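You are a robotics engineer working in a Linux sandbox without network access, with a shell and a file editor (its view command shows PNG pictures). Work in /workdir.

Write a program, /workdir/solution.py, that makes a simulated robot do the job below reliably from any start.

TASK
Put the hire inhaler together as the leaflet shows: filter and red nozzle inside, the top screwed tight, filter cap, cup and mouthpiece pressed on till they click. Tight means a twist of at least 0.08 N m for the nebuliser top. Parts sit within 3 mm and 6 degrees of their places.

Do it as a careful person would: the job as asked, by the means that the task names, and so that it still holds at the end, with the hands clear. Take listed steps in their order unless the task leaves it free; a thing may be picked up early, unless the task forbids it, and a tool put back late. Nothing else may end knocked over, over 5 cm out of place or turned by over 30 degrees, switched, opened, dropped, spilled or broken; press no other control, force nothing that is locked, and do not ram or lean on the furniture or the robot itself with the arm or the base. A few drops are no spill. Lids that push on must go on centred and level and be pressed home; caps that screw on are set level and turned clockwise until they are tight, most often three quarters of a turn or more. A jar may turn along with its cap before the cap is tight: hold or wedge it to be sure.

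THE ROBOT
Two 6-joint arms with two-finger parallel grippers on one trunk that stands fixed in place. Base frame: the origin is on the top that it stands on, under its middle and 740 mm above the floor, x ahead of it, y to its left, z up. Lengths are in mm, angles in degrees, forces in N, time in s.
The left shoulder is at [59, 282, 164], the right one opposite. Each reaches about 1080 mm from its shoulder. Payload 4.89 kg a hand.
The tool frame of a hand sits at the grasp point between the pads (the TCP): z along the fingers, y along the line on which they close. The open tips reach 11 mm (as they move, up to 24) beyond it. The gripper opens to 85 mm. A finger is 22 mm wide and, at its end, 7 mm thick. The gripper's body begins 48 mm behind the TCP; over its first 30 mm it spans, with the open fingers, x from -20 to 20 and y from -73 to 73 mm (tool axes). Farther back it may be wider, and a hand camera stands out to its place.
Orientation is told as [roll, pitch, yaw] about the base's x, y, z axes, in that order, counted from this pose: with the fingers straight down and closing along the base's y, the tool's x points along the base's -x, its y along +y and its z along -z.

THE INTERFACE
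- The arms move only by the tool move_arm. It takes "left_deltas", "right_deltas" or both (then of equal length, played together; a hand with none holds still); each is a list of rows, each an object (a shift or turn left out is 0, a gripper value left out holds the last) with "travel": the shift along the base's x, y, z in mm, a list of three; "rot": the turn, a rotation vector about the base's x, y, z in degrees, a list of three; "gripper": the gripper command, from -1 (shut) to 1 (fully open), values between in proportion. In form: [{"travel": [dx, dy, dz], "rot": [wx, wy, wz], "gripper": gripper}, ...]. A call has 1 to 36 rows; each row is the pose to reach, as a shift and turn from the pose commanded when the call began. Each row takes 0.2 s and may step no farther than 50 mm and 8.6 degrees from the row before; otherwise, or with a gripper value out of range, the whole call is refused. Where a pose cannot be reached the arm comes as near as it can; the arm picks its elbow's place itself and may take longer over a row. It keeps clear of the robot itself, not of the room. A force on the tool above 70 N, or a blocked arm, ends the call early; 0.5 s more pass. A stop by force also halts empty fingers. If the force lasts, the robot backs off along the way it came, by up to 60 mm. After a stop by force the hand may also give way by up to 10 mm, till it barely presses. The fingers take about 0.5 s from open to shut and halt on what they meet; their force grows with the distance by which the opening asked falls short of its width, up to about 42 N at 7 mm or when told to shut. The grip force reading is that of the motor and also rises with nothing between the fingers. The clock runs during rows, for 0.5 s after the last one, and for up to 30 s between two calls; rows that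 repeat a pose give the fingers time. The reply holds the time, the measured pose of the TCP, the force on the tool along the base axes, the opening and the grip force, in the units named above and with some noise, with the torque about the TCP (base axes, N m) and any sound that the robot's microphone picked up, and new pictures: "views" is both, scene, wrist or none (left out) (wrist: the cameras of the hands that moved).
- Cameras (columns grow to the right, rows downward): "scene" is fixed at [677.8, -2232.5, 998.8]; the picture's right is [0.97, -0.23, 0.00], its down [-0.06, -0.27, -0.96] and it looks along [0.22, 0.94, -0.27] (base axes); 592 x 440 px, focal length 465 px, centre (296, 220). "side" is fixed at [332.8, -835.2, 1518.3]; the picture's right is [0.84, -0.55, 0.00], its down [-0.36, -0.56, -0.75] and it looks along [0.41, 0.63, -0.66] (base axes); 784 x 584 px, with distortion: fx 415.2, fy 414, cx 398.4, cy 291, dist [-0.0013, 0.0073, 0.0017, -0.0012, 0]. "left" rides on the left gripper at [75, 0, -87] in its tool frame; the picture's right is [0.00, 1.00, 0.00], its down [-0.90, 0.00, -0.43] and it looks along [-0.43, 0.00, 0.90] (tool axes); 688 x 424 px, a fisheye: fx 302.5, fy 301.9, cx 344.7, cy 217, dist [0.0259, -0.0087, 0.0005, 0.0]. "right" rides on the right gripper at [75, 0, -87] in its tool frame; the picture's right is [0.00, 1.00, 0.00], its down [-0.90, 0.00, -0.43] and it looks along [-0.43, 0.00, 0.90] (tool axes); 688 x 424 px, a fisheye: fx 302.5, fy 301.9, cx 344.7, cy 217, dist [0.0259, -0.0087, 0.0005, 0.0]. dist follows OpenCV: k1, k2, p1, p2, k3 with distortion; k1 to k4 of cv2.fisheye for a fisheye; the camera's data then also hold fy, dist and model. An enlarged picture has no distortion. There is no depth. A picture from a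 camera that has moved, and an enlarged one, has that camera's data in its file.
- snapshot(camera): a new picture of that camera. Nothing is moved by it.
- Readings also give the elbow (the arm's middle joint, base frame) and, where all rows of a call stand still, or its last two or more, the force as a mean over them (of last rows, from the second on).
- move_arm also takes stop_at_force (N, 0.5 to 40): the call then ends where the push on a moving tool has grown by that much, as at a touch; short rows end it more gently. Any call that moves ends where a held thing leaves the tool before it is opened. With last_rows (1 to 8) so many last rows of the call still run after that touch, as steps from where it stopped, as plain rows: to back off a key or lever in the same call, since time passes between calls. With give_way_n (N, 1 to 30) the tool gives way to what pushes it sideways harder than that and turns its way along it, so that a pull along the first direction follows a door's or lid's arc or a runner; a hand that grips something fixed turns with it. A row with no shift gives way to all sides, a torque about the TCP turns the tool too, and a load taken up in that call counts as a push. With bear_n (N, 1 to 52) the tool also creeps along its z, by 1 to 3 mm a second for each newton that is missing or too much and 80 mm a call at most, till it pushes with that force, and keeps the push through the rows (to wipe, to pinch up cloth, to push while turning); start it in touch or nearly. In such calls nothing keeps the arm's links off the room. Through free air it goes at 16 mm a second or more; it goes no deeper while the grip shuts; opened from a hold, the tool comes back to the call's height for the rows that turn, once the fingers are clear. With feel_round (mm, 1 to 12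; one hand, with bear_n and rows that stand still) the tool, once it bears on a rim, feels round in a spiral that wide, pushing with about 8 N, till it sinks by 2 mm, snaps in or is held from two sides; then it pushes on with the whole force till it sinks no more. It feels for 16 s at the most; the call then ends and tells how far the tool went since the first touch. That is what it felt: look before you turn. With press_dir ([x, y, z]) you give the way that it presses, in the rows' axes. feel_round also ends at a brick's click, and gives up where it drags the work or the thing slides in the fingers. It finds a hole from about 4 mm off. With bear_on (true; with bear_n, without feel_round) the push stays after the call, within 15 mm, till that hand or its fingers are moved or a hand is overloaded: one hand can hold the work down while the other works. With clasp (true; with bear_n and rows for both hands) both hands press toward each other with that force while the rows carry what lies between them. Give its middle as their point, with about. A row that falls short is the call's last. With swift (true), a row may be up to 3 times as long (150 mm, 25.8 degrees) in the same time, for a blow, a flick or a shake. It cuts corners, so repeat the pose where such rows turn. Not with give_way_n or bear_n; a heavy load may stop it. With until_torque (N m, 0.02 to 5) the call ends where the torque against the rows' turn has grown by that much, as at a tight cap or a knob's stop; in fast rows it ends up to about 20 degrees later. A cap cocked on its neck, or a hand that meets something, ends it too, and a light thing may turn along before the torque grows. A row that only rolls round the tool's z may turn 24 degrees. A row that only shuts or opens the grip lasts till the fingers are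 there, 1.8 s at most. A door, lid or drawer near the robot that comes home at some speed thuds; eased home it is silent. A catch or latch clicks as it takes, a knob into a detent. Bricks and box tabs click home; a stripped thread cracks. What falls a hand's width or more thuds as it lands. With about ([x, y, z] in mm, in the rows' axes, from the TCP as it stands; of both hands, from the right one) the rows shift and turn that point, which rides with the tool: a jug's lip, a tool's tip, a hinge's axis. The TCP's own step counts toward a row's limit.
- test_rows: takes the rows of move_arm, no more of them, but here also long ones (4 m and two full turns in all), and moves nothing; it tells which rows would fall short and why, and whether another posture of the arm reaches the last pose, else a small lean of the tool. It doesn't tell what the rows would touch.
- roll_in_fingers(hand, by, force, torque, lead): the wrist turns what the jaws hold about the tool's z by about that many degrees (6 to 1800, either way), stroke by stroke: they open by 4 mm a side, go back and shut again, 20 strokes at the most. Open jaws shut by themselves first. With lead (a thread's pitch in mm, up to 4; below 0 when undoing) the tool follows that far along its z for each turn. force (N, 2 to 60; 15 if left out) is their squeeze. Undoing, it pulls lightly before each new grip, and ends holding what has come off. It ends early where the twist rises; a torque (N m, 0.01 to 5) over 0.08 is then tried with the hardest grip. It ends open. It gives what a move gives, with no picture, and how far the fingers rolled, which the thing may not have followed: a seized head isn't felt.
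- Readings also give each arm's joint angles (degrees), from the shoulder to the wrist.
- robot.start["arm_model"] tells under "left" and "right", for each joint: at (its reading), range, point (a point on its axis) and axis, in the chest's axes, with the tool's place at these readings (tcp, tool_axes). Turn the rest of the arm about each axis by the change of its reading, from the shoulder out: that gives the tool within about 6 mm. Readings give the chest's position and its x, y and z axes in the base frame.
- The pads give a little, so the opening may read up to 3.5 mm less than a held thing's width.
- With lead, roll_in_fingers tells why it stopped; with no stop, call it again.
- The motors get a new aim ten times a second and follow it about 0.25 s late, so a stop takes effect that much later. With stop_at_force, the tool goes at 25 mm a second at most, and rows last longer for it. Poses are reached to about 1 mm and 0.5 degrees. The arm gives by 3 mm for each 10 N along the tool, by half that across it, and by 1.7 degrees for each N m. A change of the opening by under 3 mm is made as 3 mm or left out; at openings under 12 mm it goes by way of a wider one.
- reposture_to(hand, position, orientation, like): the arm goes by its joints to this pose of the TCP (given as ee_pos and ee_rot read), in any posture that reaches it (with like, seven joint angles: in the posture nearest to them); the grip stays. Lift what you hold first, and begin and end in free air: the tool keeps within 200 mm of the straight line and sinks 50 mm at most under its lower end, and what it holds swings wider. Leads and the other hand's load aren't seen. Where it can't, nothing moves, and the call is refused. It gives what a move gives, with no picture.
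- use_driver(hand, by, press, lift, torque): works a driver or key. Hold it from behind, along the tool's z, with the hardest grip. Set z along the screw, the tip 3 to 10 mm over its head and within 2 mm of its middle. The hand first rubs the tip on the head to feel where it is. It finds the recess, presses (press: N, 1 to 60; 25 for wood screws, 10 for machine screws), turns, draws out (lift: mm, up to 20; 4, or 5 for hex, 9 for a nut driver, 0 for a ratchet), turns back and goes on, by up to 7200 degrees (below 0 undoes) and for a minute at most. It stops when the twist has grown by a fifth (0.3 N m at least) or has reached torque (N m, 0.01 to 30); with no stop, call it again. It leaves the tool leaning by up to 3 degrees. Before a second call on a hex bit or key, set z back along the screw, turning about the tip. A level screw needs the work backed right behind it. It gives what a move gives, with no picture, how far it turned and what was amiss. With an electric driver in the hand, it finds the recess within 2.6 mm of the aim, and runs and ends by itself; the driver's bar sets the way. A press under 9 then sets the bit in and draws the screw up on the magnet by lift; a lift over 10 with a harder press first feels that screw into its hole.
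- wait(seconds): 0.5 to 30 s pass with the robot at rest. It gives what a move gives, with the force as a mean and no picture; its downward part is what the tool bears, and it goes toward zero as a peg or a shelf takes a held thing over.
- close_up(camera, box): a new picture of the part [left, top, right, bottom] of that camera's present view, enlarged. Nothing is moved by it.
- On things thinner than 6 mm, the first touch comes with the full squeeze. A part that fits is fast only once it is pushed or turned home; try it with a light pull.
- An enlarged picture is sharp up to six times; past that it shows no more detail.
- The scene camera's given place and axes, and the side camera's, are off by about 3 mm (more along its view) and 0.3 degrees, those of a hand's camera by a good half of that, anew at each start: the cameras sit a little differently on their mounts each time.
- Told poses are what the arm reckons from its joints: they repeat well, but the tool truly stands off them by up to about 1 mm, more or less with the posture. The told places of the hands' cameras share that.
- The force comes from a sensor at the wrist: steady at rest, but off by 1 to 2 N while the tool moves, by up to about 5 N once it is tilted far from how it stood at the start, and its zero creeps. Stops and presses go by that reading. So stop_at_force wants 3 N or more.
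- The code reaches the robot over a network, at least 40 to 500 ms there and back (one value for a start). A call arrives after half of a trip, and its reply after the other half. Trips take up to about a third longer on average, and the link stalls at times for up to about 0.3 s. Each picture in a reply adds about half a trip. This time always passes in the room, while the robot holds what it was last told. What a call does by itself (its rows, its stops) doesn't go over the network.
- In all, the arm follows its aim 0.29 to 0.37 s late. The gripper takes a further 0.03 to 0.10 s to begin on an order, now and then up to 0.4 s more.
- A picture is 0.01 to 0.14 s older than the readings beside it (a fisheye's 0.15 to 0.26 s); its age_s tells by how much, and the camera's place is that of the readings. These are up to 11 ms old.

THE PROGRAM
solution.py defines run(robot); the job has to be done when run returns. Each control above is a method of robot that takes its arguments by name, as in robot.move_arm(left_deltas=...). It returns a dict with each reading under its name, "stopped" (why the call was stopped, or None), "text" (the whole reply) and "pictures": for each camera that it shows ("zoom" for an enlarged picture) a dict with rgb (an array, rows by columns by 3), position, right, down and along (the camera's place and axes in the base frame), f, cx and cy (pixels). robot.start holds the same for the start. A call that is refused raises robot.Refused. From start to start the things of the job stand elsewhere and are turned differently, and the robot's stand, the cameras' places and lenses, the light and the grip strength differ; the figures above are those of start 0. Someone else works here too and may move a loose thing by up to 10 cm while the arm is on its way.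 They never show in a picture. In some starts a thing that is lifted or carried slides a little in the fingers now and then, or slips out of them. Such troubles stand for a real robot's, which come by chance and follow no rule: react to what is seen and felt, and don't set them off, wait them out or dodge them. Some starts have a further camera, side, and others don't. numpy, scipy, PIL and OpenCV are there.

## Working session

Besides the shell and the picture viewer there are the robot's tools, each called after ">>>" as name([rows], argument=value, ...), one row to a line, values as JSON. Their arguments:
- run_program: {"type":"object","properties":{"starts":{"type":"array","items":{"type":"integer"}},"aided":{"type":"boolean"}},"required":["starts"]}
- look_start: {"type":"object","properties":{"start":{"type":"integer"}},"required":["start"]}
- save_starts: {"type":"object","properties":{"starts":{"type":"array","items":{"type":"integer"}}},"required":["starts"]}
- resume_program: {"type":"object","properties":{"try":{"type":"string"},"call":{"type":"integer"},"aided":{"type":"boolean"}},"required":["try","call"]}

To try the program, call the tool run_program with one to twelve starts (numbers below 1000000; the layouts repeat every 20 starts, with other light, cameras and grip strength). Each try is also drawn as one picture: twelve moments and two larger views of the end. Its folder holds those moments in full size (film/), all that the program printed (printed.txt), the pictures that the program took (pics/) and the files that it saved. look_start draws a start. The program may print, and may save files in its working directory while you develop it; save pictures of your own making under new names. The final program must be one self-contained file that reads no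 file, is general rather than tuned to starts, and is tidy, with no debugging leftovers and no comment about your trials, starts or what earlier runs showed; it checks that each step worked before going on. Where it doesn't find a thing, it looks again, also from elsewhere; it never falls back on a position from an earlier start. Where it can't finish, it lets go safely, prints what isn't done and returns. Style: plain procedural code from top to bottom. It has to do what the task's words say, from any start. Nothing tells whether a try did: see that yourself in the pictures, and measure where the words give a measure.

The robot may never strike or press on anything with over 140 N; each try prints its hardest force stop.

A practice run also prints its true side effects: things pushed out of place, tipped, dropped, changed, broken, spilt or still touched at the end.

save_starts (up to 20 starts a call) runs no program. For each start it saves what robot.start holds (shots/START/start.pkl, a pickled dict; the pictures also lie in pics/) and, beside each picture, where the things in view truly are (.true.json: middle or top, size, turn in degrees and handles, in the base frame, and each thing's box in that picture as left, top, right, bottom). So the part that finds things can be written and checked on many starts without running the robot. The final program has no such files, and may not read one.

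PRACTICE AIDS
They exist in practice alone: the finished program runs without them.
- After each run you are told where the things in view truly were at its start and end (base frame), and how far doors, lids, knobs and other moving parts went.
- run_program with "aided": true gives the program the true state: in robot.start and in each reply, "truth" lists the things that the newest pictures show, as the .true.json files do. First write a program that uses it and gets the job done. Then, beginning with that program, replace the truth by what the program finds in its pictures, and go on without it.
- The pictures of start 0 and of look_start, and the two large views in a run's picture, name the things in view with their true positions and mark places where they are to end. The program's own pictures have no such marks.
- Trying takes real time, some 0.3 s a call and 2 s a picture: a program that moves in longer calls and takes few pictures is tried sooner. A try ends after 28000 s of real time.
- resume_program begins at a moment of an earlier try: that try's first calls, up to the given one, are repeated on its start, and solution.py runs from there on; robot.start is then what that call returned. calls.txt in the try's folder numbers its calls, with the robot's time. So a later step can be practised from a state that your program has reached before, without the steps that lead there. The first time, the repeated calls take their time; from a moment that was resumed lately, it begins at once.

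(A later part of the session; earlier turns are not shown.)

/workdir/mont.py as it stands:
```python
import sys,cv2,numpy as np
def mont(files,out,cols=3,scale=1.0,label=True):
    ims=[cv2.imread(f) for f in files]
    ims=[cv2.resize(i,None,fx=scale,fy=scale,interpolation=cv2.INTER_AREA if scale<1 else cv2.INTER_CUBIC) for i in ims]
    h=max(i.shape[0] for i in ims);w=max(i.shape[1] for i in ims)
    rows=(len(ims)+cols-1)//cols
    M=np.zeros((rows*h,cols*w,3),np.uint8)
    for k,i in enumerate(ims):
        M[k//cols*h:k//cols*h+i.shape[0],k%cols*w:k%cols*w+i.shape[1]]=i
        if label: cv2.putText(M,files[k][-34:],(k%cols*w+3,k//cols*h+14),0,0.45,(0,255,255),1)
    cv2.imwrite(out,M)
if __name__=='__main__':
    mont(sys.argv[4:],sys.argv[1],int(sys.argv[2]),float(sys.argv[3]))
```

```bash
cd /workdir; python3 mont.py /tmp/m.png 4 0.8 shots/{1,2,3,4,5,6,7,8,9,10,11,12,13,14,15,16}/pics/000_scene.png; python3 - <<'E'
import pickle,numpy as np
for i in range(20):
    s=pickle.load(open(f'/workdir/shots/{i}/start.pkl','rb'))
    print(i,[ (c,p['position'].round(),round(p['f']),p['rgb'].shape[:2]) for c,p in s['pictures'].items() if c in('scene','side')], s['pictures']['left']['f'],s['pictures']['left']['rgb'].shape,s['pictures']['left'].get('model'),s['pictures']['left']['cx'],s['pictures']['right']['f'])
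E
```

```text
0 [('scene', array([  678., -2232.,   999.]), 465, (440, 592)), ('side', array([ 333., -835., 1518.]), 415, (584, 784))] 302.5 (424, 688, 3) fisheye 344.7 302.5
1 [('scene', array([  943., -1456.,   822.]), 297, (440, 592)), ('side', array([ 179., -932.,  768.]), 551, (584, 784))] 302.5 (424, 688, 3) fisheye 344.7 302.5
2 [('scene', array([  636., -1322.,   800.]), 324, (440, 592)), ('side', array([3724., 1729., 1557.]), 386, (584, 784))] 302.5 (424, 688, 3) fisheye 344.7 302.5
3 [('scene', array([  630., -1748.,   824.]), 420, (440, 592)), ('side', array([3510., 2057., 1543.]), 507, (584, 784))] 302.5 (424, 688, 3) fisheye 344.7 302.5
4 [('scene', array([  477., -2077.,   881.]), 490, (440, 592)), ('side', array([  812., -1418.,   753.]), 384, (584, 784))] 302.5 (424, 688, 3) fisheye 344.7 302.5
5 [('scene', array([1363.,  123., 1288.]), 332, (440, 592)), ('side', array([2155.,  771., 1229.]), 452, (584, 784))] 302.5 (424, 688, 3) fisheye 344.7 302.5
6 [('scene', array([  277., -1067.,   740.]), 397, (440, 592)), ('side', array([3838., 1566., 1505.]), 368, (584, 784))] 302.5 (424, 688, 3) fisheye 344.7 302.5
7 [('scene', array([ 1762., -1675.,   982.]), 271, (440, 592)), ('side', array([  560., -2100.,  1179.]), 639, (584, 784))] 302.5 (424, 688, 3) fisheye 344.7 302.5
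8 [('scene', array([ 1651., -1705.,   821.]), 272, (440, 592)), ('side', array([  602., -1724.,   952.]), 513, (584, 784))] 302.5 (424, 688, 3) fisheye 344.7 302.5
9 [('scene', array([ 1464., -2280.,  1402.]), 406, (440, 592)), ('side', array([3838., 1436., 1592.]), 346, (584, 784))] 302.5 (424, 688, 3) fisheye 344.7 302.5
10 [('scene', array([1389.,   86., 1242.]), 336, (440, 592)), ('side', array([2480.,  640., 1521.]), 559, (584, 784))] 302.5 (424, 688, 3) fisheye 344.7 302.5
11 [('scene', array([-103.,   -0.,  839.]), 292, (440, 592)), ('side', array([455., 836., 731.]), 484, (584, 784))] 302.5 (424, 688, 3) fisheye 344.7 302.5
12 [('scene', array([4087., 1269., 1209.]), 400, (440, 592)), ('side', array([ 594., -934., 1569.]), 421, (584, 784))] 302.5 (424, 688, 3) fisheye 344.7 302.5
13 [('scene', array([  572., -1638.,  1013.]), 417, (440, 592)), ('side', array([ 286., -676., 1506.]), 358, (584, 784))] 302.5 (424, 688, 3) fisheye 344.7 302.5
14 [('scene', array([1606., -570.,  844.]), 584, (440, 592)), ('side', array([ 556., -817.,  782.]), 439, (584, 784))] 302.5 (424, 688, 3) fisheye 344.7 302.5
15 [('scene', array([1276., -148.,  927.]), 386, (440, 592)), ('side', array([1996., 1499.,  927.]), 350, (584, 784))] 302.5 (424, 688, 3) fisheye 344.7 302.5
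16 [('scene', array([1168.,  -93., 1276.]), 315, (440, 592)), ('side', array([-326., -534., 1585.]), 371, (584, 784))] 302.5 (424, 688, 3) fisheye 344.7 302.5
17 [('scene', array([ 1301., -2234.,  1546.]), 412, (440, 592)), ('side', array([-277.,  411., 1493.]), 334, (584, 784))] 302.5 (424, 688, 3) fisheye 344.7 302.5
18 [('scene', array([ 1871., -2028.,   944.]), 337, (440, 592)), ('side', array([  680., -2177.,  1031.]), 610, (584, 784))] 302.5 (424, 688, 3) fisheye 344.7 302.5
19 [('scene', array([  386., -1560.,   874.]), 442, (440, 592)), ('side', array([ 136., -462., 1526.]), 320, (584, 784))] 302.5 (424, 688, 3) fisheye 344.7 302.5
```

View /tmp/m.png

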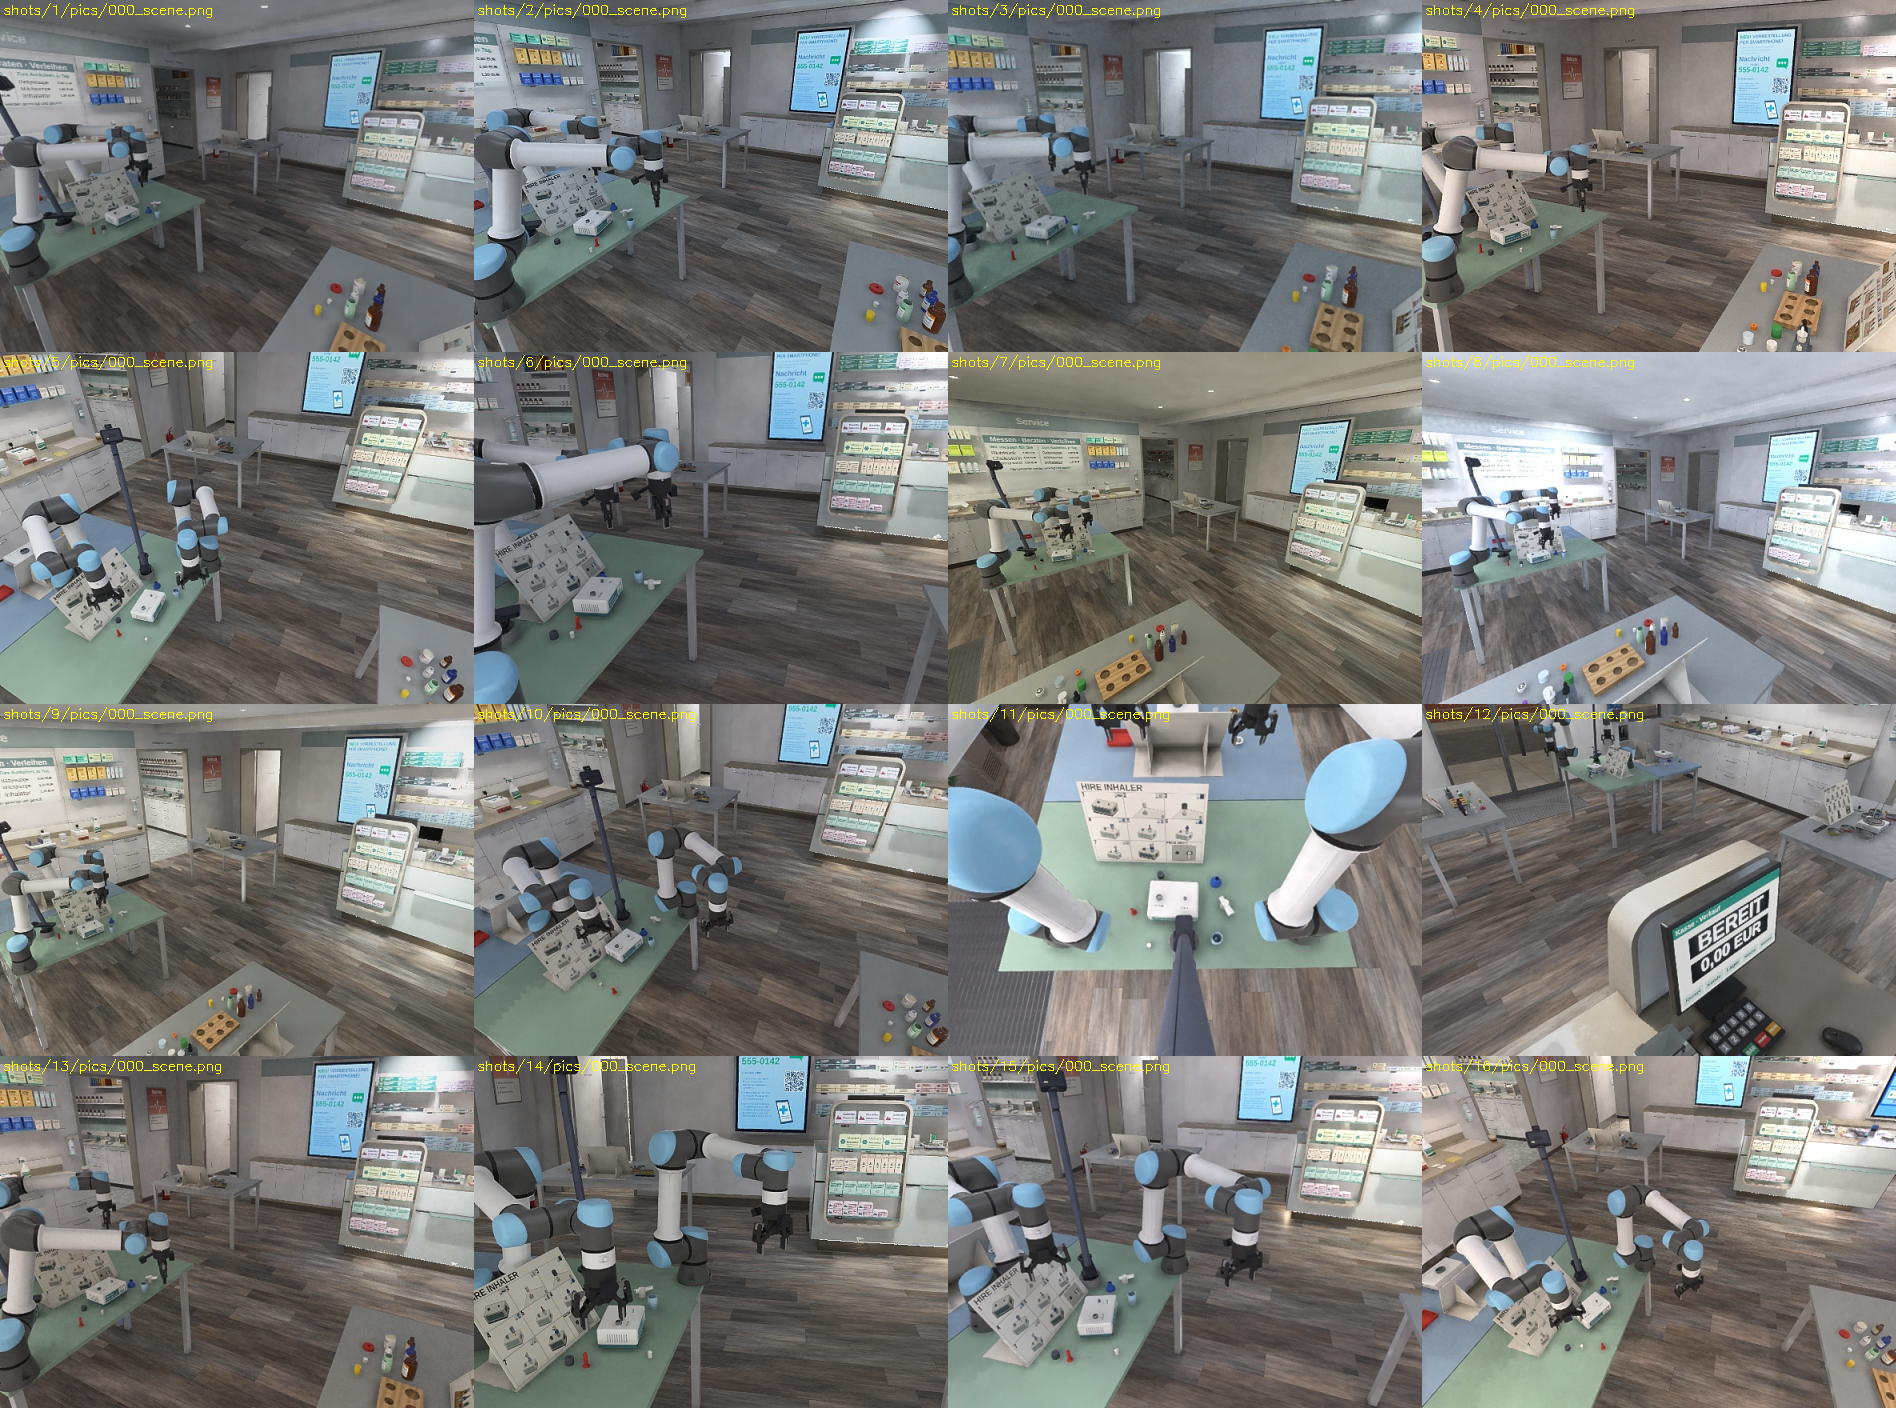

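View /workdir/runs/004_start11/pics/000_side.png

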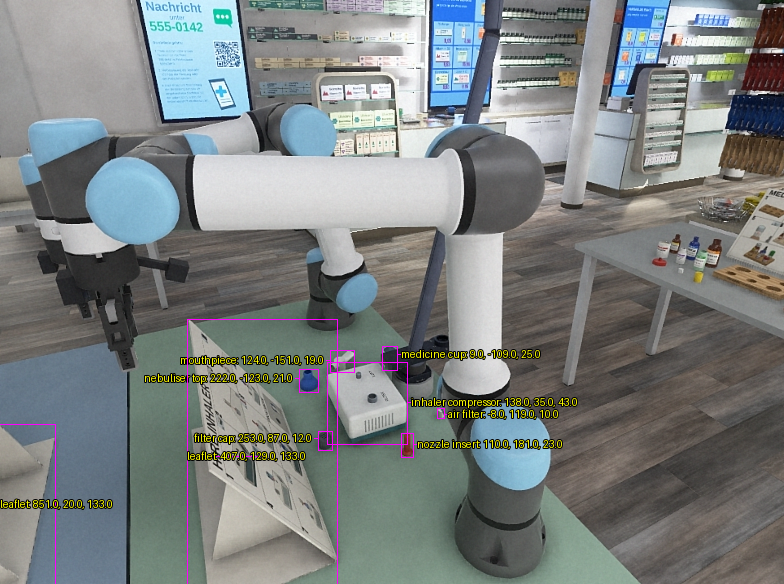

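View /workdir/runs/004_start11/pics/000_scene.png

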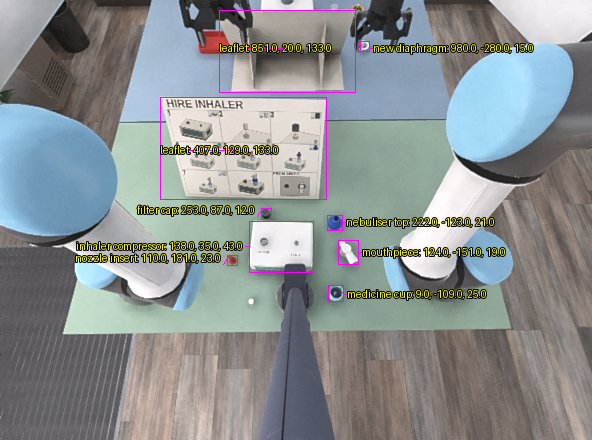

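```bash
cd /workdir; cat > lib0.py <<'E'
import numpy as np, cv2, pickle
from scipy.spatial.transform import Rotation as Rot
R0=np.diag([-1.,1.,-1.])
def rot_of(rpy): return Rot.from_euler('xyz',rpy,degrees=True).as_matrix()@R0
def rpy_of(R): return Rot.from_matrix(R@R0.T).as_euler('xyz',degrees=True)
def down(yaw,pitch=0): return Rot.from_euler('z',yaw,degrees=True).as_matrix()@Rot.from_euler('y',pitch,degrees=True).as_matrix()@R0
S={}
LOG=[]
def note(r):
    for k,v in r.items():
        if k.startswith(('left','right','time','arm_model','chest')): S[k]=v
    return r
def pose(h): return np.array(S[h+'_ee_pos'],float),rot_of(S[h+'_ee_rot'])
def fk(h,q):
    m=S['arm_model'][h]; R=np.eye(3); t=np.array(S['chest position'],float)
    for a,p,ax,qq in zip(m['at'],m['point'],m['axis'],q):
        Rj=Rot.from_rotvec(np.array(ax)*np.radians(qq-a)).as_matrix()
        t=t+R@(p-Rj@p); R=R@Rj
    return t+R@m['tcp'],R@np.array(m['tool_axes']).T
def path(robot,h,poses,step=45,grip=None,**kw):
    p0,Ra=pose(h); pts=[]; pp,Rp=p0,Ra
    for p,R in poses:
        d=np.array(p)-pp; w=Rot.from_matrix(R@Rp.T).as_rotvec(degrees=True)
        n=int(max(1,np.ceil(np.linalg.norm(d)/step),np.ceil(np.linalg.norm(w)/8)))
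        pts+=[(pp+d*(i+1)/n,Rot.from_rotvec(w*(i+1)/n,degrees=True).as_matrix()@Rp) for i in range(n)]
        pp,Rp=np.array(p,float),R
    pts.append(pts[-1])
    while pts:
        part,pts=pts[:20],pts[20:]
        rows=[{'travel':list(map(float,p-p0)),'rot':list(map(float,Rot.from_matrix(R@Ra.T).as_rotvec(degrees=True)))} for p,R in part]
        if grip is not None:
            for x in rows: x['gripper']=grip
        r=note(robot.move_arm(**{h+'_deltas':rows},**kw)); p0,Ra=part[-1]
    print('go',h,np.round(pp,1),r[h+'_ee_pos'],r[h+'_ee_rot'],r['stopped'],r[h+'_joint angles'])
    return r
def go(robot,h,p,R,**kw): return path(robot,h,[(p,R)],**kw)
def park(robot,h,up=50):
    q0=np.array(S[h+'_joint angles']); q=q0.copy()
    q[3]=90-up-q[1]; q[4]=q[1]+q[3]
    return path(robot,h,[fk(h,q0+(q-q0)*t) for t in np.linspace(0,1,10)[1:]])
def proj(pic,P):
    P=np.atleast_2d(P)-pic['position']
    c=np.stack([P@pic['right'],P@pic['down'],P@pic['along']],1)
    if pic.get('model')=='fisheye':
        r=np.hypot(c[:,0],c[:,1]); th=np.arctan2(r,c[:,2]); k=pic['dist']
        td=th*(1+k[0]*th**2+k[1]*th**4+k[2]*th**6+k[3]*th**8)
        s=td/np.maximum(r,1e-9)
        return np.stack([pic['cx']+pic['f']*s*c[:,0],pic['cy']+pic['fy']*s*c[:,1]],1)
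    return np.stack([pic['cx']+pic['f']*c[:,0]/c[:,2],pic['cy']+pic.get('fy',pic['f'])*c[:,1]/c[:,2]],1)
def camnow(robot,h):
    c=dict(robot.start['pictures'][h]); p0=np.array(robot.start[h+'_ee_pos']); Ra=rot_of(robot.start[h+'_ee_rot'])
    p,R=pose(h); D=R@Ra.T
    c['position']=p+D@(c['position']-p0)
    for k in ('right','down','along'): c[k]=D@c[k]
    return c
def zoom(robot,h,P,rad,tag):
    c=camnow(robot,h); q=proj(c,P)[0]; s=302*rad/np.linalg.norm(P-c['position'])
    box=[int(max(0,q[0]-s)),int(max(0,q[1]-s)),int(min(688,q[0]+s)),int(min(424,q[1]+s))]
    try: r=robot.close_up(camera=h,box=box)
    except robot.Refused as e:
        print('refused',tag,box,e); return
    z=r['pictures']['zoom']; z.update(tag=tag,tcp=pose(h),box=box,hand=h,P=P,width=S[h+'_width']); LOG.append(z)
    return z
E
cat lib0.py > solution.py; cat >> solution.py <<'E'
def run(robot):
    note(robot.start)
    T={t['name']:t for t in robot.start['truth']}
    park(robot,'left')
    h='right'
    c=T['inhaler compressor']; a=np.radians(c['yaw']); ex=np.array([np.cos(a),np.sin(a),0]); cc=np.array(c['centre'])*[1,1,0]
    go(robot,h,[450,-100,330],down(0))
    for yaw in (-30,30,90,150,210):
        for nm,u in (('fport',-45),('lport',42)):
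            P=cc+u*ex+[0,0,80]
            go(robot,h,P+[0,0,60],down(yaw))
            zoom(robot,h,P,35,nm)
    go(robot,h,cc+[0,0,300],down(150))
    zoom(robot,h,cc+[0,0,75],130,'comp')
    for nm,yaws in (('air filter',(150,60,-30)),('nozzle insert',(160,100)),('filter cap',(160,100)),('medicine cup',(150,60)),('nebuliser top',(150,200)),('mouthpiece',(170,120,210))):
        P=np.array(T[nm]['centre']); top=T[nm]['size'][2]
        path(robot,h,[(pose(h)[0]*[1,1,0]+[0,0,200],pose(h)[1]),(P*[1,1,0]+[0,0,200],down(yaws[0]))])
        for yaw in yaws:
            go(robot,h,P*[1,1,0]+[0,0,110],down(yaw))
            zoom(robot,h,P,40,nm)
        R=down(yaws[0]); fw=-R[:,0]
        go(robot,h,P*[1,1,0]+[0,0,110],R)
        go(robot,h,P*[1,1,0]-fw*130+[0,0,130],down(yaws[0],-20))
        zoom(robot,h,P,40,nm)
    pickle.dump(LOG,open('log.pkl','wb'))
E
```

```text
(no output)
```

>>> run_program(starts=[0], aided=true)

```text
start 0: the program ran to its end; ended at 124 s after 77 calls; force stops 0; side effects: none; picture: runs/005_start0/film.png
truly, at the start (base frame, mm): inhaler compressor middle [313.0, 61.0, 43.0], turned 63.0 degrees; air filter middle [263.0, -152.0, 10.0], turned 19.0 degrees; nozzle insert middle [113.0, -125.0, 23.0], turned 41.0 degrees; filter cap middle [201.0, -12.0, 12.0], turned 38.0 degrees; medicine cup middle [465.0, 30.0, 25.0], turned 15.0 degrees; nebuliser top middle [382.0, 222.0, 21.0], turned 64.0 degrees; mouthpiece middle [480.0, 320.0, 19.0], turned 76.0 degrees; leaflet middle [271.0, 305.0, 133.0], turned 47.0 degrees
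truly, at the end (base frame, mm): inhaler compressor middle [313.0, 61.0, 43.0], turned 63.0 degrees; air filter middle [263.0, -152.0, 10.0], turned 19.0 degrees; nozzle insert middle [113.0, -125.0, 23.0], turned 41.0 degrees; filter cap middle [201.0, -12.0, 12.0], turned 38.0 degrees; medicine cup middle [465.0, 30.0, 25.0], turned 15.0 degrees; nebuliser top middle [382.0, 222.0, 21.0], turned 64.0 degrees; mouthpiece middle [480.0, 320.0, 19.0], turned 76.0 degrees; leaflet middle [271.0, 305.0, 133.0], turned 47.0 degrees
-18.5, 0.0, 136.0, 101.3, 78.0, -143.8]
go right [201. -12. 200.] [201.6, -11.7, 200.3] [-0.1, 0.1, 160.1] None [52.9, -7.3, 0.0, 118.8, 111.6, 90.1, -107.2]
go right [201. -12. 110.] [200.5, -12.6, 109.4] [-0.1, 0.0, 160.1] None [52.8, -0.3, 0.0, 127.7, 127.5, 90.0, -107.3]
go right [201. -12. 110.] [201.5, -11.8, 109.9] [0.1, -0.3, 99.8] None [52.7, -0.3, 0.0, 127.6, 127.4, 89.8, -47.1]
go right [201. -12. 110.] [201.3, -11.8, 109.6] [-0.1, 0.1, 159.9] None [52.8, -0.2, 0.0, 127.5, 127.4, 90.0, -107.1]
go right [323.2 -56.5 130. ] [323.2, -56.8, 130.2] [0.0, -19.8, 160.1] None [28.3, 3.8, 0.0, 118.0, 108.3, 75.3, -133.5]
go right [465.  30. 200.] [464.7, 31.0, 200.2] [0.2, -0.3, 150.1] None [35.2, 16.6, 0.0, 92.5, 108.8, 89.8, -114.8]
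go right [465.  30. 110.] [464.9, 29.8, 109.7] [0.0, 0.2, 150.1] None [35.3, 21.7, 0.0, 100.3, 122.0, 90.1, -114.8]
go right [465.  30. 110.] [464.9, 29.7, 110.3] [-0.1, 0.1, 59.9] None [35.3, 21.7, 0.0, 100.1, 121.8, 90.1, -24.7]
go right [465.  30. 110.] [465.0, 29.7, 110.0] [0.1, -0.2, 149.8] None [35.2, 21.7, 0.0, 100.0, 121.6, 89.9, -114.7]
go right [577.6 -35.  130. ] [578.1, -34.7, 130.3] [-0.3, -19.8, 150.0] None [18.9, 29.6, 0.0, 83.4, 99.8, 75.0, -132.8]
go right [382. 222. 200.] [381.0, 222.2, 199.8] [0.2, -0.1, 150.1] None [52.6, 31.7, 0.0, 70.6, 102.0, 89.9, -97.5]
go right [382. 222. 110.] [382.3, 221.5, 110.2] [0.0, 0.1, 150.1] None [52.6, 35.5, 0.0, 78.3, 113.8, 90.1, -97.5]
go right [382. 222. 110.] [382.5, 222.7, 110.1] [0.1, 0.1, -160.2] None [52.6, 35.6, 0.0, 78.1, 113.8, 90.1, -147.2]
go right [382. 222. 110.] [381.6, 221.3, 109.6] [0.0, -0.1, 150.2] None [52.5, 35.4, 0.0, 78.5, 113.9, 89.9, -97.7]
go right [494.6 157.  130. ] [495.5, 157.2, 130.2] [-0.1, -20.2, 150.0] None [36.0, 37.2, 0.0, 72.3, 101.0, 71.6, -115.3]
go right [480. 320. 200.] [478.9, 319.5, 199.7] [0.2, 0.1, 169.7] None [51.4, 55.3, 0.0, 29.4, 84.6, 90.1, -118.2]
go right [480. 320. 110.] [480.2, 320.6, 110.6] [-0.1, -0.1, 170.1] None [51.3, 55.9, 0.0, 41.5, 97.4, 89.8, -118.8]
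go right [480. 320. 110.] [480.4, 319.6, 109.8] [0.1, 0.2, 120.2] None [51.4, 56.0, 0.0, 41.3, 97.1, 90.1, -68.8]
go right [480. 320. 110.] [479.9, 320.0, 109.6] [0.0, 0.1, -149.9] None [51.4, 55.8, 0.0, 41.8, 97.7, 90.0, -158.8]
go right [480. 320. 110.] [480.0, 320.1, 110.5] [-0.1, 0.0, 169.9] None [51.4, 55.7, 0.0, 41.8, 97.6, 90.0, -118.6]
go right [608.  297.4 130. ] [555.5, 305.7, 121.6] [-0.4, -12.0, 170.1] None [44.2, 72.6, 0.0, 5.8, 71.6, 80.1, -126.5]
```

```bash
cd /workdir; head -30 runs/005_start0/printed.txt; ls runs/005_start0; cat > showlog.py <<'E'
import pickle,sys,cv2,numpy as np
def grid(ims,out,cols=5,size=400):
    rows=(len(ims)+cols-1)//cols
    M=np.zeros((rows*size,cols*size,3),np.uint8)
    for k,(im,t) in enumerate(ims):
        s=size/max(im.shape[:2]); im=cv2.resize(im,None,fx=s,fy=s,interpolation=cv2.INTER_AREA)[:size,:size]
        M[k//cols*size:k//cols*size+im.shape[0],k%cols*size:k%cols*size+im.shape[1]]=im[:,:,::-1]
        cv2.putText(M,t,(k%cols*size+3,k//cols*size+14),0,0.5,(0,255,255),1)
    cv2.imwrite(out,M)
if __name__=='__main__':
    L=pickle.load(open(sys.argv[1],'rb'))
    idx=eval(sys.argv[2]) if len(sys.argv)>2 else range(len(L))
    grid([(L[i]['rgb'],f"{i} {L[i].get('tag')}") for i in idx],'/tmp/m.png',int(sys.argv[3]) if len(sys.argv)>3 else 6,int(sys.argv[4]) if len(sys.argv)>4 else 330)
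E
python3 showlog.py runs/005_start0/log.pkl
```

```text
go left [241.8 284.1 612.3] [241.8, 284.1, 612.2] [0.0, 0.1, 0.0] None [0.5, -23.4, 0.0, 63.3, 39.9, 90.0, 0.5]
go right [ 450. -100.  330.] [449.6, -99.7, 330.3] [0.0, -0.1, 0.0] None [24.0, -0.8, 0.0, 93.2, 92.5, 90.0, 24.0]
go right [292.6  20.9 140. ] [292.6, 21.1, 140.3] [0.1, 0.2, -30.1] None [46.5, 6.1, 0.0, 115.3, 121.5, 89.8, 76.6]
go right [332.1  98.4 140. ] [332.5, 97.8, 139.3] [0.0, 0.2, -30.0] None [48.9, 17.2, 0.0, 101.5, 118.7, 89.8, 78.9]
go right [292.6  20.9 140. ] [292.9, 20.8, 140.3] [0.1, -0.4, 30.0] None [46.6, 6.0, 0.0, 115.5, 121.9, 90.1, 16.7]
go right [332.1  98.4 140. ] [331.8, 99.0, 139.5] [-0.4, 0.1, 30.0] None [49.3, 17.4, 0.0, 101.2, 118.4, 90.4, 19.3]
go right [292.6  20.9 140. ] [292.2, 20.6, 140.5] [0.0, 0.0, 89.9] None [46.6, 6.1, 0.0, 115.3, 121.3, 90.0, -43.3]
go right [332.1  98.4 140. ] [332.5, 98.9, 140.2] [0.1, 0.1, 90.4] None [49.1, 17.3, 0.0, 101.2, 118.4, 90.0, -41.3]
go right [292.6  20.9 140. ] [292.3, 20.2, 139.9] [0.2, 0.1, 150.0] None [46.7, 6.2, 0.0, 115.2, 121.2, 90.2, -103.3]
go right [332.1  98.4 140. ] [332.0, 98.8, 139.9] [-0.1, 0.0, 150.0] None [49.1, 17.2, 0.0, 101.5, 118.8, 89.9, -100.9]
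go right [292.6  20.9 140. ] [293.1, 20.8, 139.8] [0.1, 0.0, -150.2] None [46.6, 6.2, 0.0, 115.2, 121.4, 90.1, -163.2]
go right [332.1  98.4 140. ] [332.4, 98.4, 140.2] [0.2, -0.1, -150.2] None [49.1, 17.3, 0.0, 101.2, 118.4, 90.1, -160.7]
go right [313.  61. 300.] [312.8, 60.4, 300.2] [-0.4, -0.1, 150.4] None [47.9, 4.7, 0.0, 92.0, 97.0, 89.8, -102.5]
go right [ 263. -152.  200.] [263.2, -151.1, 199.3] [-0.1, -0.2, 150.0] None [29.3, -23.0, 0.0, 129.9, 106.9, 89.8, -120.6]
go right [ 263. -152.  110.] [262.5, -152.6, 110.8] [0.2, 0.2, 150.0] None [29.5, -15.8, 0.0, 140.0, 124.0, 90.3, -120.5]
go right [ 263. -152.  110.] [263.2, -152.1, 109.7] [0.2, 0.1, 59.6] None [29.3, -15.7, 0.0, 140.0, 124.1, 89.9, -30.3]
go right [ 263. -152.  110.] [263.3, -151.6, 109.4] [-0.2, 0.0, -29.8] None [29.5, -15.5, 0.0, 139.9, 124.3, 90.1, 59.3]
go right [ 263. -152.  110.] [262.9, -152.1, 110.9] [-0.2, 0.0, 149.9] None [29.3, -16.0, 0.0, 140.1, 124.3, 89.9, -120.6]
go right [ 375.6 -217.   130. ] [375.2, -216.8, 129.8] [0.2, -20.0, 149.9] None [4.1, -4.6, 0.0, 125.5, 104.0, 79.1, -147.5]
go right [ 113. -125.  200.] [113.0, -125.3, 200.0] [0.1, 0.2, 160.2] None [53.4, -30.1, 0.0, 133.4, 103.2, 90.2, -106.8]
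go right [ 113. -125.  110.] [113.3, -125.0, 109.9] [0.0, 0.0, 160.2] None [53.2, -23.2, 0.0, 144.4, 121.2, 89.9, -107.1]
go right [ 113. -125.  110.] [113.4, -125.0, 109.8] [-0.1, -0.1, 99.9] None [53.2, -23.3, 0.0, 144.4, 121.3, 90.0, -46.7]
go right [ 113. -125.  110.] [112.8, -124.7, 109.6] [-0.1, -0.1, 159.9] None [53.2, -23.2, 0.0, 144.4, 121.2, 89.9, -106.7]
go right [ 235.2 -169.5  130. ] [234.4, -169.8, 130.9] [0.2, -20.0, 160.0] None [17.9, -18.5, 0.0, 136.0, 101.3, 78.0, -143.8]
go right [201. -12. 200.] [201.6, -11.7, 200.3] [-0.1, 0.1, 160.1] None [52.9, -7.3, 0.0, 118.8, 111.6, 90.1, -107.2]
go right [201. -12. 110.] [200.5, -12.6, 109.4] [-0.1, 0.0, 160.1] None [52.8, -0.3, 0.0, 127.7, 127.5, 90.0, -107.3]
go right [201. -12. 110.] [201.5, -11.8, 109.9] [0.1, -0.3, 99.8] None [52.7, -0.3, 0.0, 127.6, 127.4, 89.8, -47.1]
go right [201. -12. 110.] [201.3, -11.8, 109.6] [-0.1, 0.1, 159.9] None [52.8, -0.2, 0.0, 127.5, 127.4, 90.0, -107.1]
go right [323.2 -56.5 130. ] [323.2, -56.8, 130.2] [0.0, -19.8, 160.1] None [28.3, 3.8, 0.0, 118.0, 108.3, 75.3, -133.5]
go right [465.  30. 200.] [464.7, 31.0, 200.2] [0.2, -0.3, 150.1] None [35.2, 16.6, 0.0, 92.5, 108.8, 89.8, -114.8]
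calls.txt
film
film.png
log.pkl
pics
printed.txt
solution.py
```

View /tmp/m.png

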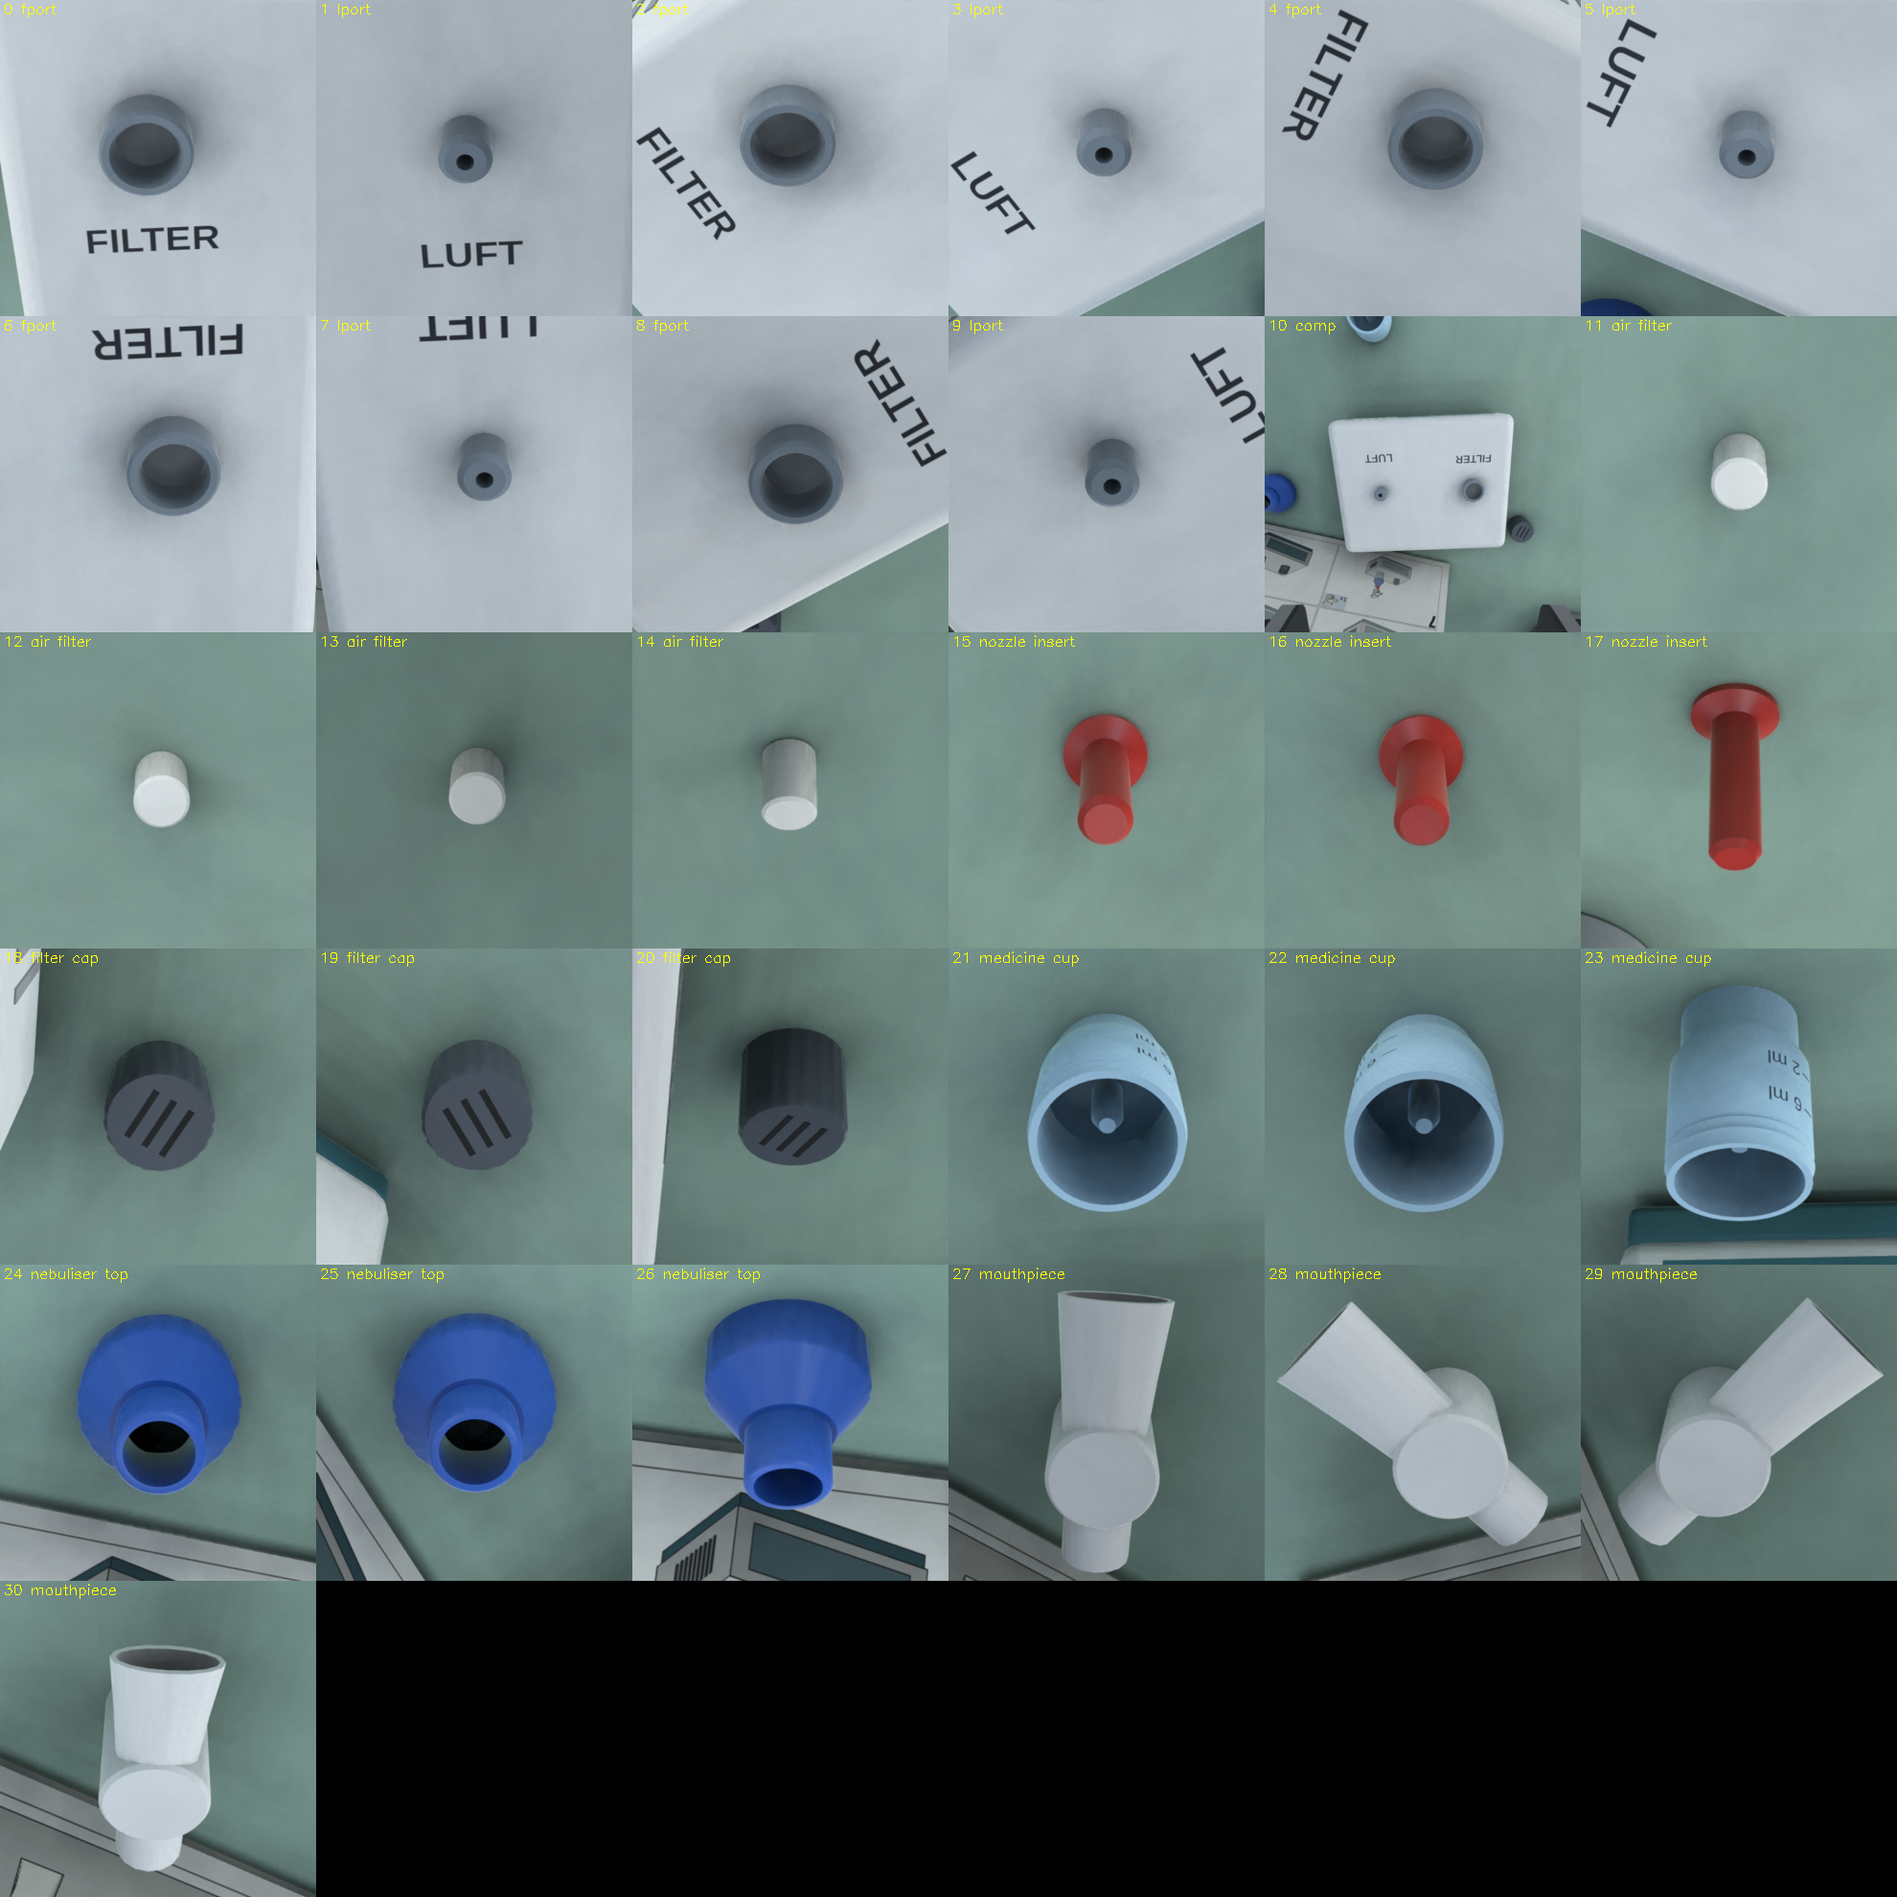

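```bash
cd /workdir; cat > fit0.py <<'E'
import numpy as np, cv2, pickle
from scipy.optimize import least_squares
from scipy.spatial.transform import Rotation as Rot
from lib0 import proj
A=np.linspace(0,2*np.pi,48,endpoint=False)
def ring(r,z): return np.stack([r*np.cos(A),r*np.sin(A),z+0*A],1)
def lathe(p): return [np.vstack([ring(*a),ring(*b)]) for a,b in zip(p,p[1:])]
def oval(y,z,w,h,lean=0): return np.stack([w*np.cos(A),y+h*np.sin(A)*np.sin(lean),z+h*np.sin(A)*np.cos(lean)],1)
def inside(hull,q,m):
    e=np.roll(hull,-1,0)-hull; n=np.stack([e[:,1],-e[:,0]],1); n/=np.linalg.norm(n,axis=1)[:,None]+1e-9
    return ((q@n.T-(hull*n).sum(1))<m).all(1)
def outline(pic,pieces,rims,step=6):
    """index pairs and weights into the stacked points"""
    allp=np.vstack(pieces+rims); uv=proj(pic,allp); off=np.cumsum([0]+[len(p) for p in pieces+rims])
    loops=[cv2.convexHull(uv[off[k]:off[k+1]].astype(np.float32),returnPoints=False)[:,0]+off[k] for k in range(len(pieces))]
    loops+=[np.arange(off[k],off[k+1]) for k in range(len(pieces),len(off)-1)]
    out=[]
    for k,l in enumerate(loops):
        a,b=l,np.roll(l,-1); L=np.linalg.norm(uv[b]-uv[a],axis=1); c=np.concatenate([[0],np.cumsum(L)])
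        s=np.arange(0,c[-1],step); i=np.searchsorted(c,s,'right')-1; t=(s-c[i])/L[i]
        q=uv[a[i]]*(1-t[:,None])+uv[b[i]]*t[:,None]; e=(uv[b[i]]-uv[a[i]])/L[i][:,None]
        keep=np.ones(len(s),bool)
        if k<len(pieces):
            for j in range(len(pieces)):
                if j!=k: keep&=~inside(uv[loops[j]],q,0.01 if j>k else -0.01)
        out.append(np.column_stack([a[i],b[i],t,e[:,1],-e[:,0]])[keep])
    o=np.vstack(out); return o[:,0].astype(int),o[:,1].astype(int),o[:,2:3],o[:,3:]
def match(img,q,n,rng):
    s=np.arange(-rng-1,rng+1.01,0.5); X=(q[:,None]+s[None,:,None]*n[:,None]-0.5).astype(np.float32)
    v=cv2.remap(img,X[...,0],X[...,1],cv2.INTER_LINEAR,borderMode=cv2.BORDER_REPLICATE)
    g=np.linalg.norm(v[:,2:]-v[:,:-2],axis=2); s=s[1:-1]
    k=np.argmax((g*np.exp(-0.5*(s/rng)**2))[:,1:-1],1)+1; r=np.arange(len(q))
    a,b,c=g[r,k-1],g[r,k],g[r,k+1]; d=np.clip(0.5*(a-c)/np.minimum(a-2*b+c,-1e-6),-1,1)
    return s[k]+0.5*d,b
E
cat > geo.py <<'E'
from fit0 import *
from showlog import grid
L=pickle.load(open('runs/005_start0/log.pkl','rb'))
def mouth(p):
    return lathe([(p[0],0),(p[0],p[1]),(p[2],p[3])])+[np.vstack([oval(-10,p[4],p[5],p[6],-.2),oval(p[7],p[8],p[9],p[10],p[14])]),np.vstack([oval(10,p[11],p[12],p[12]),oval(p[13],p[11],p[12],p[12])])],[]
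SH={'fport':(lambda p:(lathe([(p[0],p[1]),(p[0],p[2]),(p[3],p[4])]),[ring(p[5],p[4])]),[10.6,74,82.5,9.6,84,7.8],(292.5,19.5)),
'lport':(lambda p:(lathe([(p[0],p[1]),(p[0],p[2]),(p[3],p[4])]),[ring(p[5],p[4])]),[6,74,84,4,86,2],(331,97)),
'air filter':(lambda p:(lathe([(p[0],0.5),(p[0],p[1]),(p[2],p[3])]),[]),[7,19.4,6.4,20],(263,-152)),
'nozzle insert':(lambda p:(lathe([(p[0],0),(p[0],p[1]),(p[2],p[3]),(p[2],p[4]),(p[5],p[6])]),[]),[12,1.5,6.3,6,43,4.8,46],(113,-125)),
'filter cap':(lambda p:(lathe([(p[0],0),(p[0],p[1]),(p[2],p[3])]),[]),[13.7,23,13,24],(201,-12)),
'medicine cup':(lambda p:(lathe([(p[0],0),(p[0],p[1]),(p[2],p[3]),(p[2],p[4]),(p[5],p[6])]),[ring(p[7],p[6])]),[16,13,18.5,18,45,17.5,50,15.7],(465,30)),
'nebuliser top':(lambda p:(lathe([(p[0],0),(p[0],p[1]),(p[2],p[3]),(p[4],p[3]+.5),(p[4],p[5]),(p[6],p[7])]),[ring(p[8],p[7])]),[21.7,14,12,27,10.5,40.5,9.5,42,8.2],(382,222)),
'mouthpiece':(mouth,[14,35.5,12.5,37,25,9.5,7,-45,33,13,4.5,26,8,25,-.2],(480,320))}
names=list(SH); x=[0]*6; sl={}
for n in names:
    sl[n]=len(x); x+=list(SH[n][2])+[np.radians(76)]+list(SH[n][1])
x=np.array(x,float); x0=x.copy()
def cam(p,x):
    c=dict(p); B=np.stack([p['right'],p['down'],p['along']],1)
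    c['position']=p['position']+B@x[:3]; B=B@Rot.from_rotvec(x[3:6]/100).as_matrix()
    c['right'],c['down'],c['along']=B.T; return c
def shape(n,x):
    i=sl[n]; pc,rm=SH[n][0](x[i+3:]); R=Rot.from_euler('z',x[i+2]).as_matrix(); t=np.array([x[i],x[i+1],0])
    return [p@R.T+t for p in pc],[p@R.T+t for p in rm]
V=[p for p in L if p['tag'] in SH]
for p in V: p['img']=cv2.GaussianBlur(np.sqrt(p['rgb'].astype(np.float32)),(0,0),1.2)
for rng in (20,14,10,6,4,3,3,3):
    M=[]
    for p in V:
        c=cam(p,x); pc,rm=shape(p['tag'],x); a,b,t,n=outline(c,pc,rm); P=np.vstack(pc+rm); q=proj(c,P[a]*(1-t)+P[b]*t)
        d,g=match(p['img'],q,n,rng); M.append((a,b,t,n,q+d[:,None]*n))
    def res(x):
        sh={n:np.vstack(sum(shape(n,x),[])) for n in names}
        o=[((proj(cam(p,x),sh[p['tag']][a]*(1-t)+sh[p['tag']][b]*t)-q)*n).sum(1) for p,(a,b,t,n,q) in zip(V,M)]
        return np.concatenate(o+[(x-x0)*(1 if rng<12 else 3)])
    r=least_squares(res,x,loss='soft_l1',f_scale=rng/4,max_nfev=6); x=r.x
    print(rng,np.median(np.abs(r.fun)))
np.set_printoptions(precision=2,suppress=True,linewidth=200)
print('cam',x[:6])
for n in names: print(n,x[sl[n]:sl[n]+2],np.degrees(x[sl[n]+2]).round(1),x[sl[n]+3:sl[n]+3+len(SH[n][1])])
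ims=[]
for p in V:
    c=cam(p,x); pc,rm=shape(p['tag'],x); a,b,t,n=outline(c,pc,rm); P=np.vstack(pc+rm); q=proj(c,P[a]*(1-t)+P[b]*t)
    im=p['rgb'].copy()
    for u in q: cv2.circle(im,tuple(((u-.5)*8).astype(int)),10,(255,255,0),-1,cv2.LINE_AA,3)
    ims.append((im,p['tag']))
grid([ims[i] for i in (0,1,10,13,14,16,17,19,20,22,23,25,26,27,28,29)],'/tmp/m.png',4,480)
E
time python3 geo.py
```

```text
20 2.3337208249677364
14 1.3839415377145594
10 1.0590849860846547
6 0.7686934281291967
4 0.6658262452256787
3 0.6323744498449101
3 0.6013135106566571
3 0.610657713664871
cam [-0.79  0.58  3.51 -0.37  0.46 -0.06]
fport [290.47  18.71] 84.4 [10.21 72.32 82.8   8.75 85.28  8.8 ]
lport [330.65  96.67] 87.6 [ 5.83 72.69 83.98  4.   85.1   1.89]
air filter [ 262.68 -151.74] 75.7 [ 6.97 18.76  6.19 19.52]
nozzle insert [ 113.13 -124.59] 65.0 [12.    0.89  6.42  6.   42.88  4.89 44.73]
filter cap [200.37 -11.98] 73.7 [13.67 21.34 12.52 24.1 ]
medicine cup [464.84  29.72] 68.4 [15.8  11.66 18.38 17.   45.5  17.7  49.68 15.81]
nebuliser top [382.05 222.17] 80.5 [21.73 12.57 11.86 26.91 10.91 40.32  9.98 41.81  8.35]
mouthpiece [477.73 321.01] 75.8 [ 13.4   36.32  12.5   37.    26.99  11.01   5.39 -44.53  32.64  13.4    6.37  26.52  10.21  18.96  -0.25]
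real	0m15.483s
user	0m21.779s
sys	0m0.521s
```

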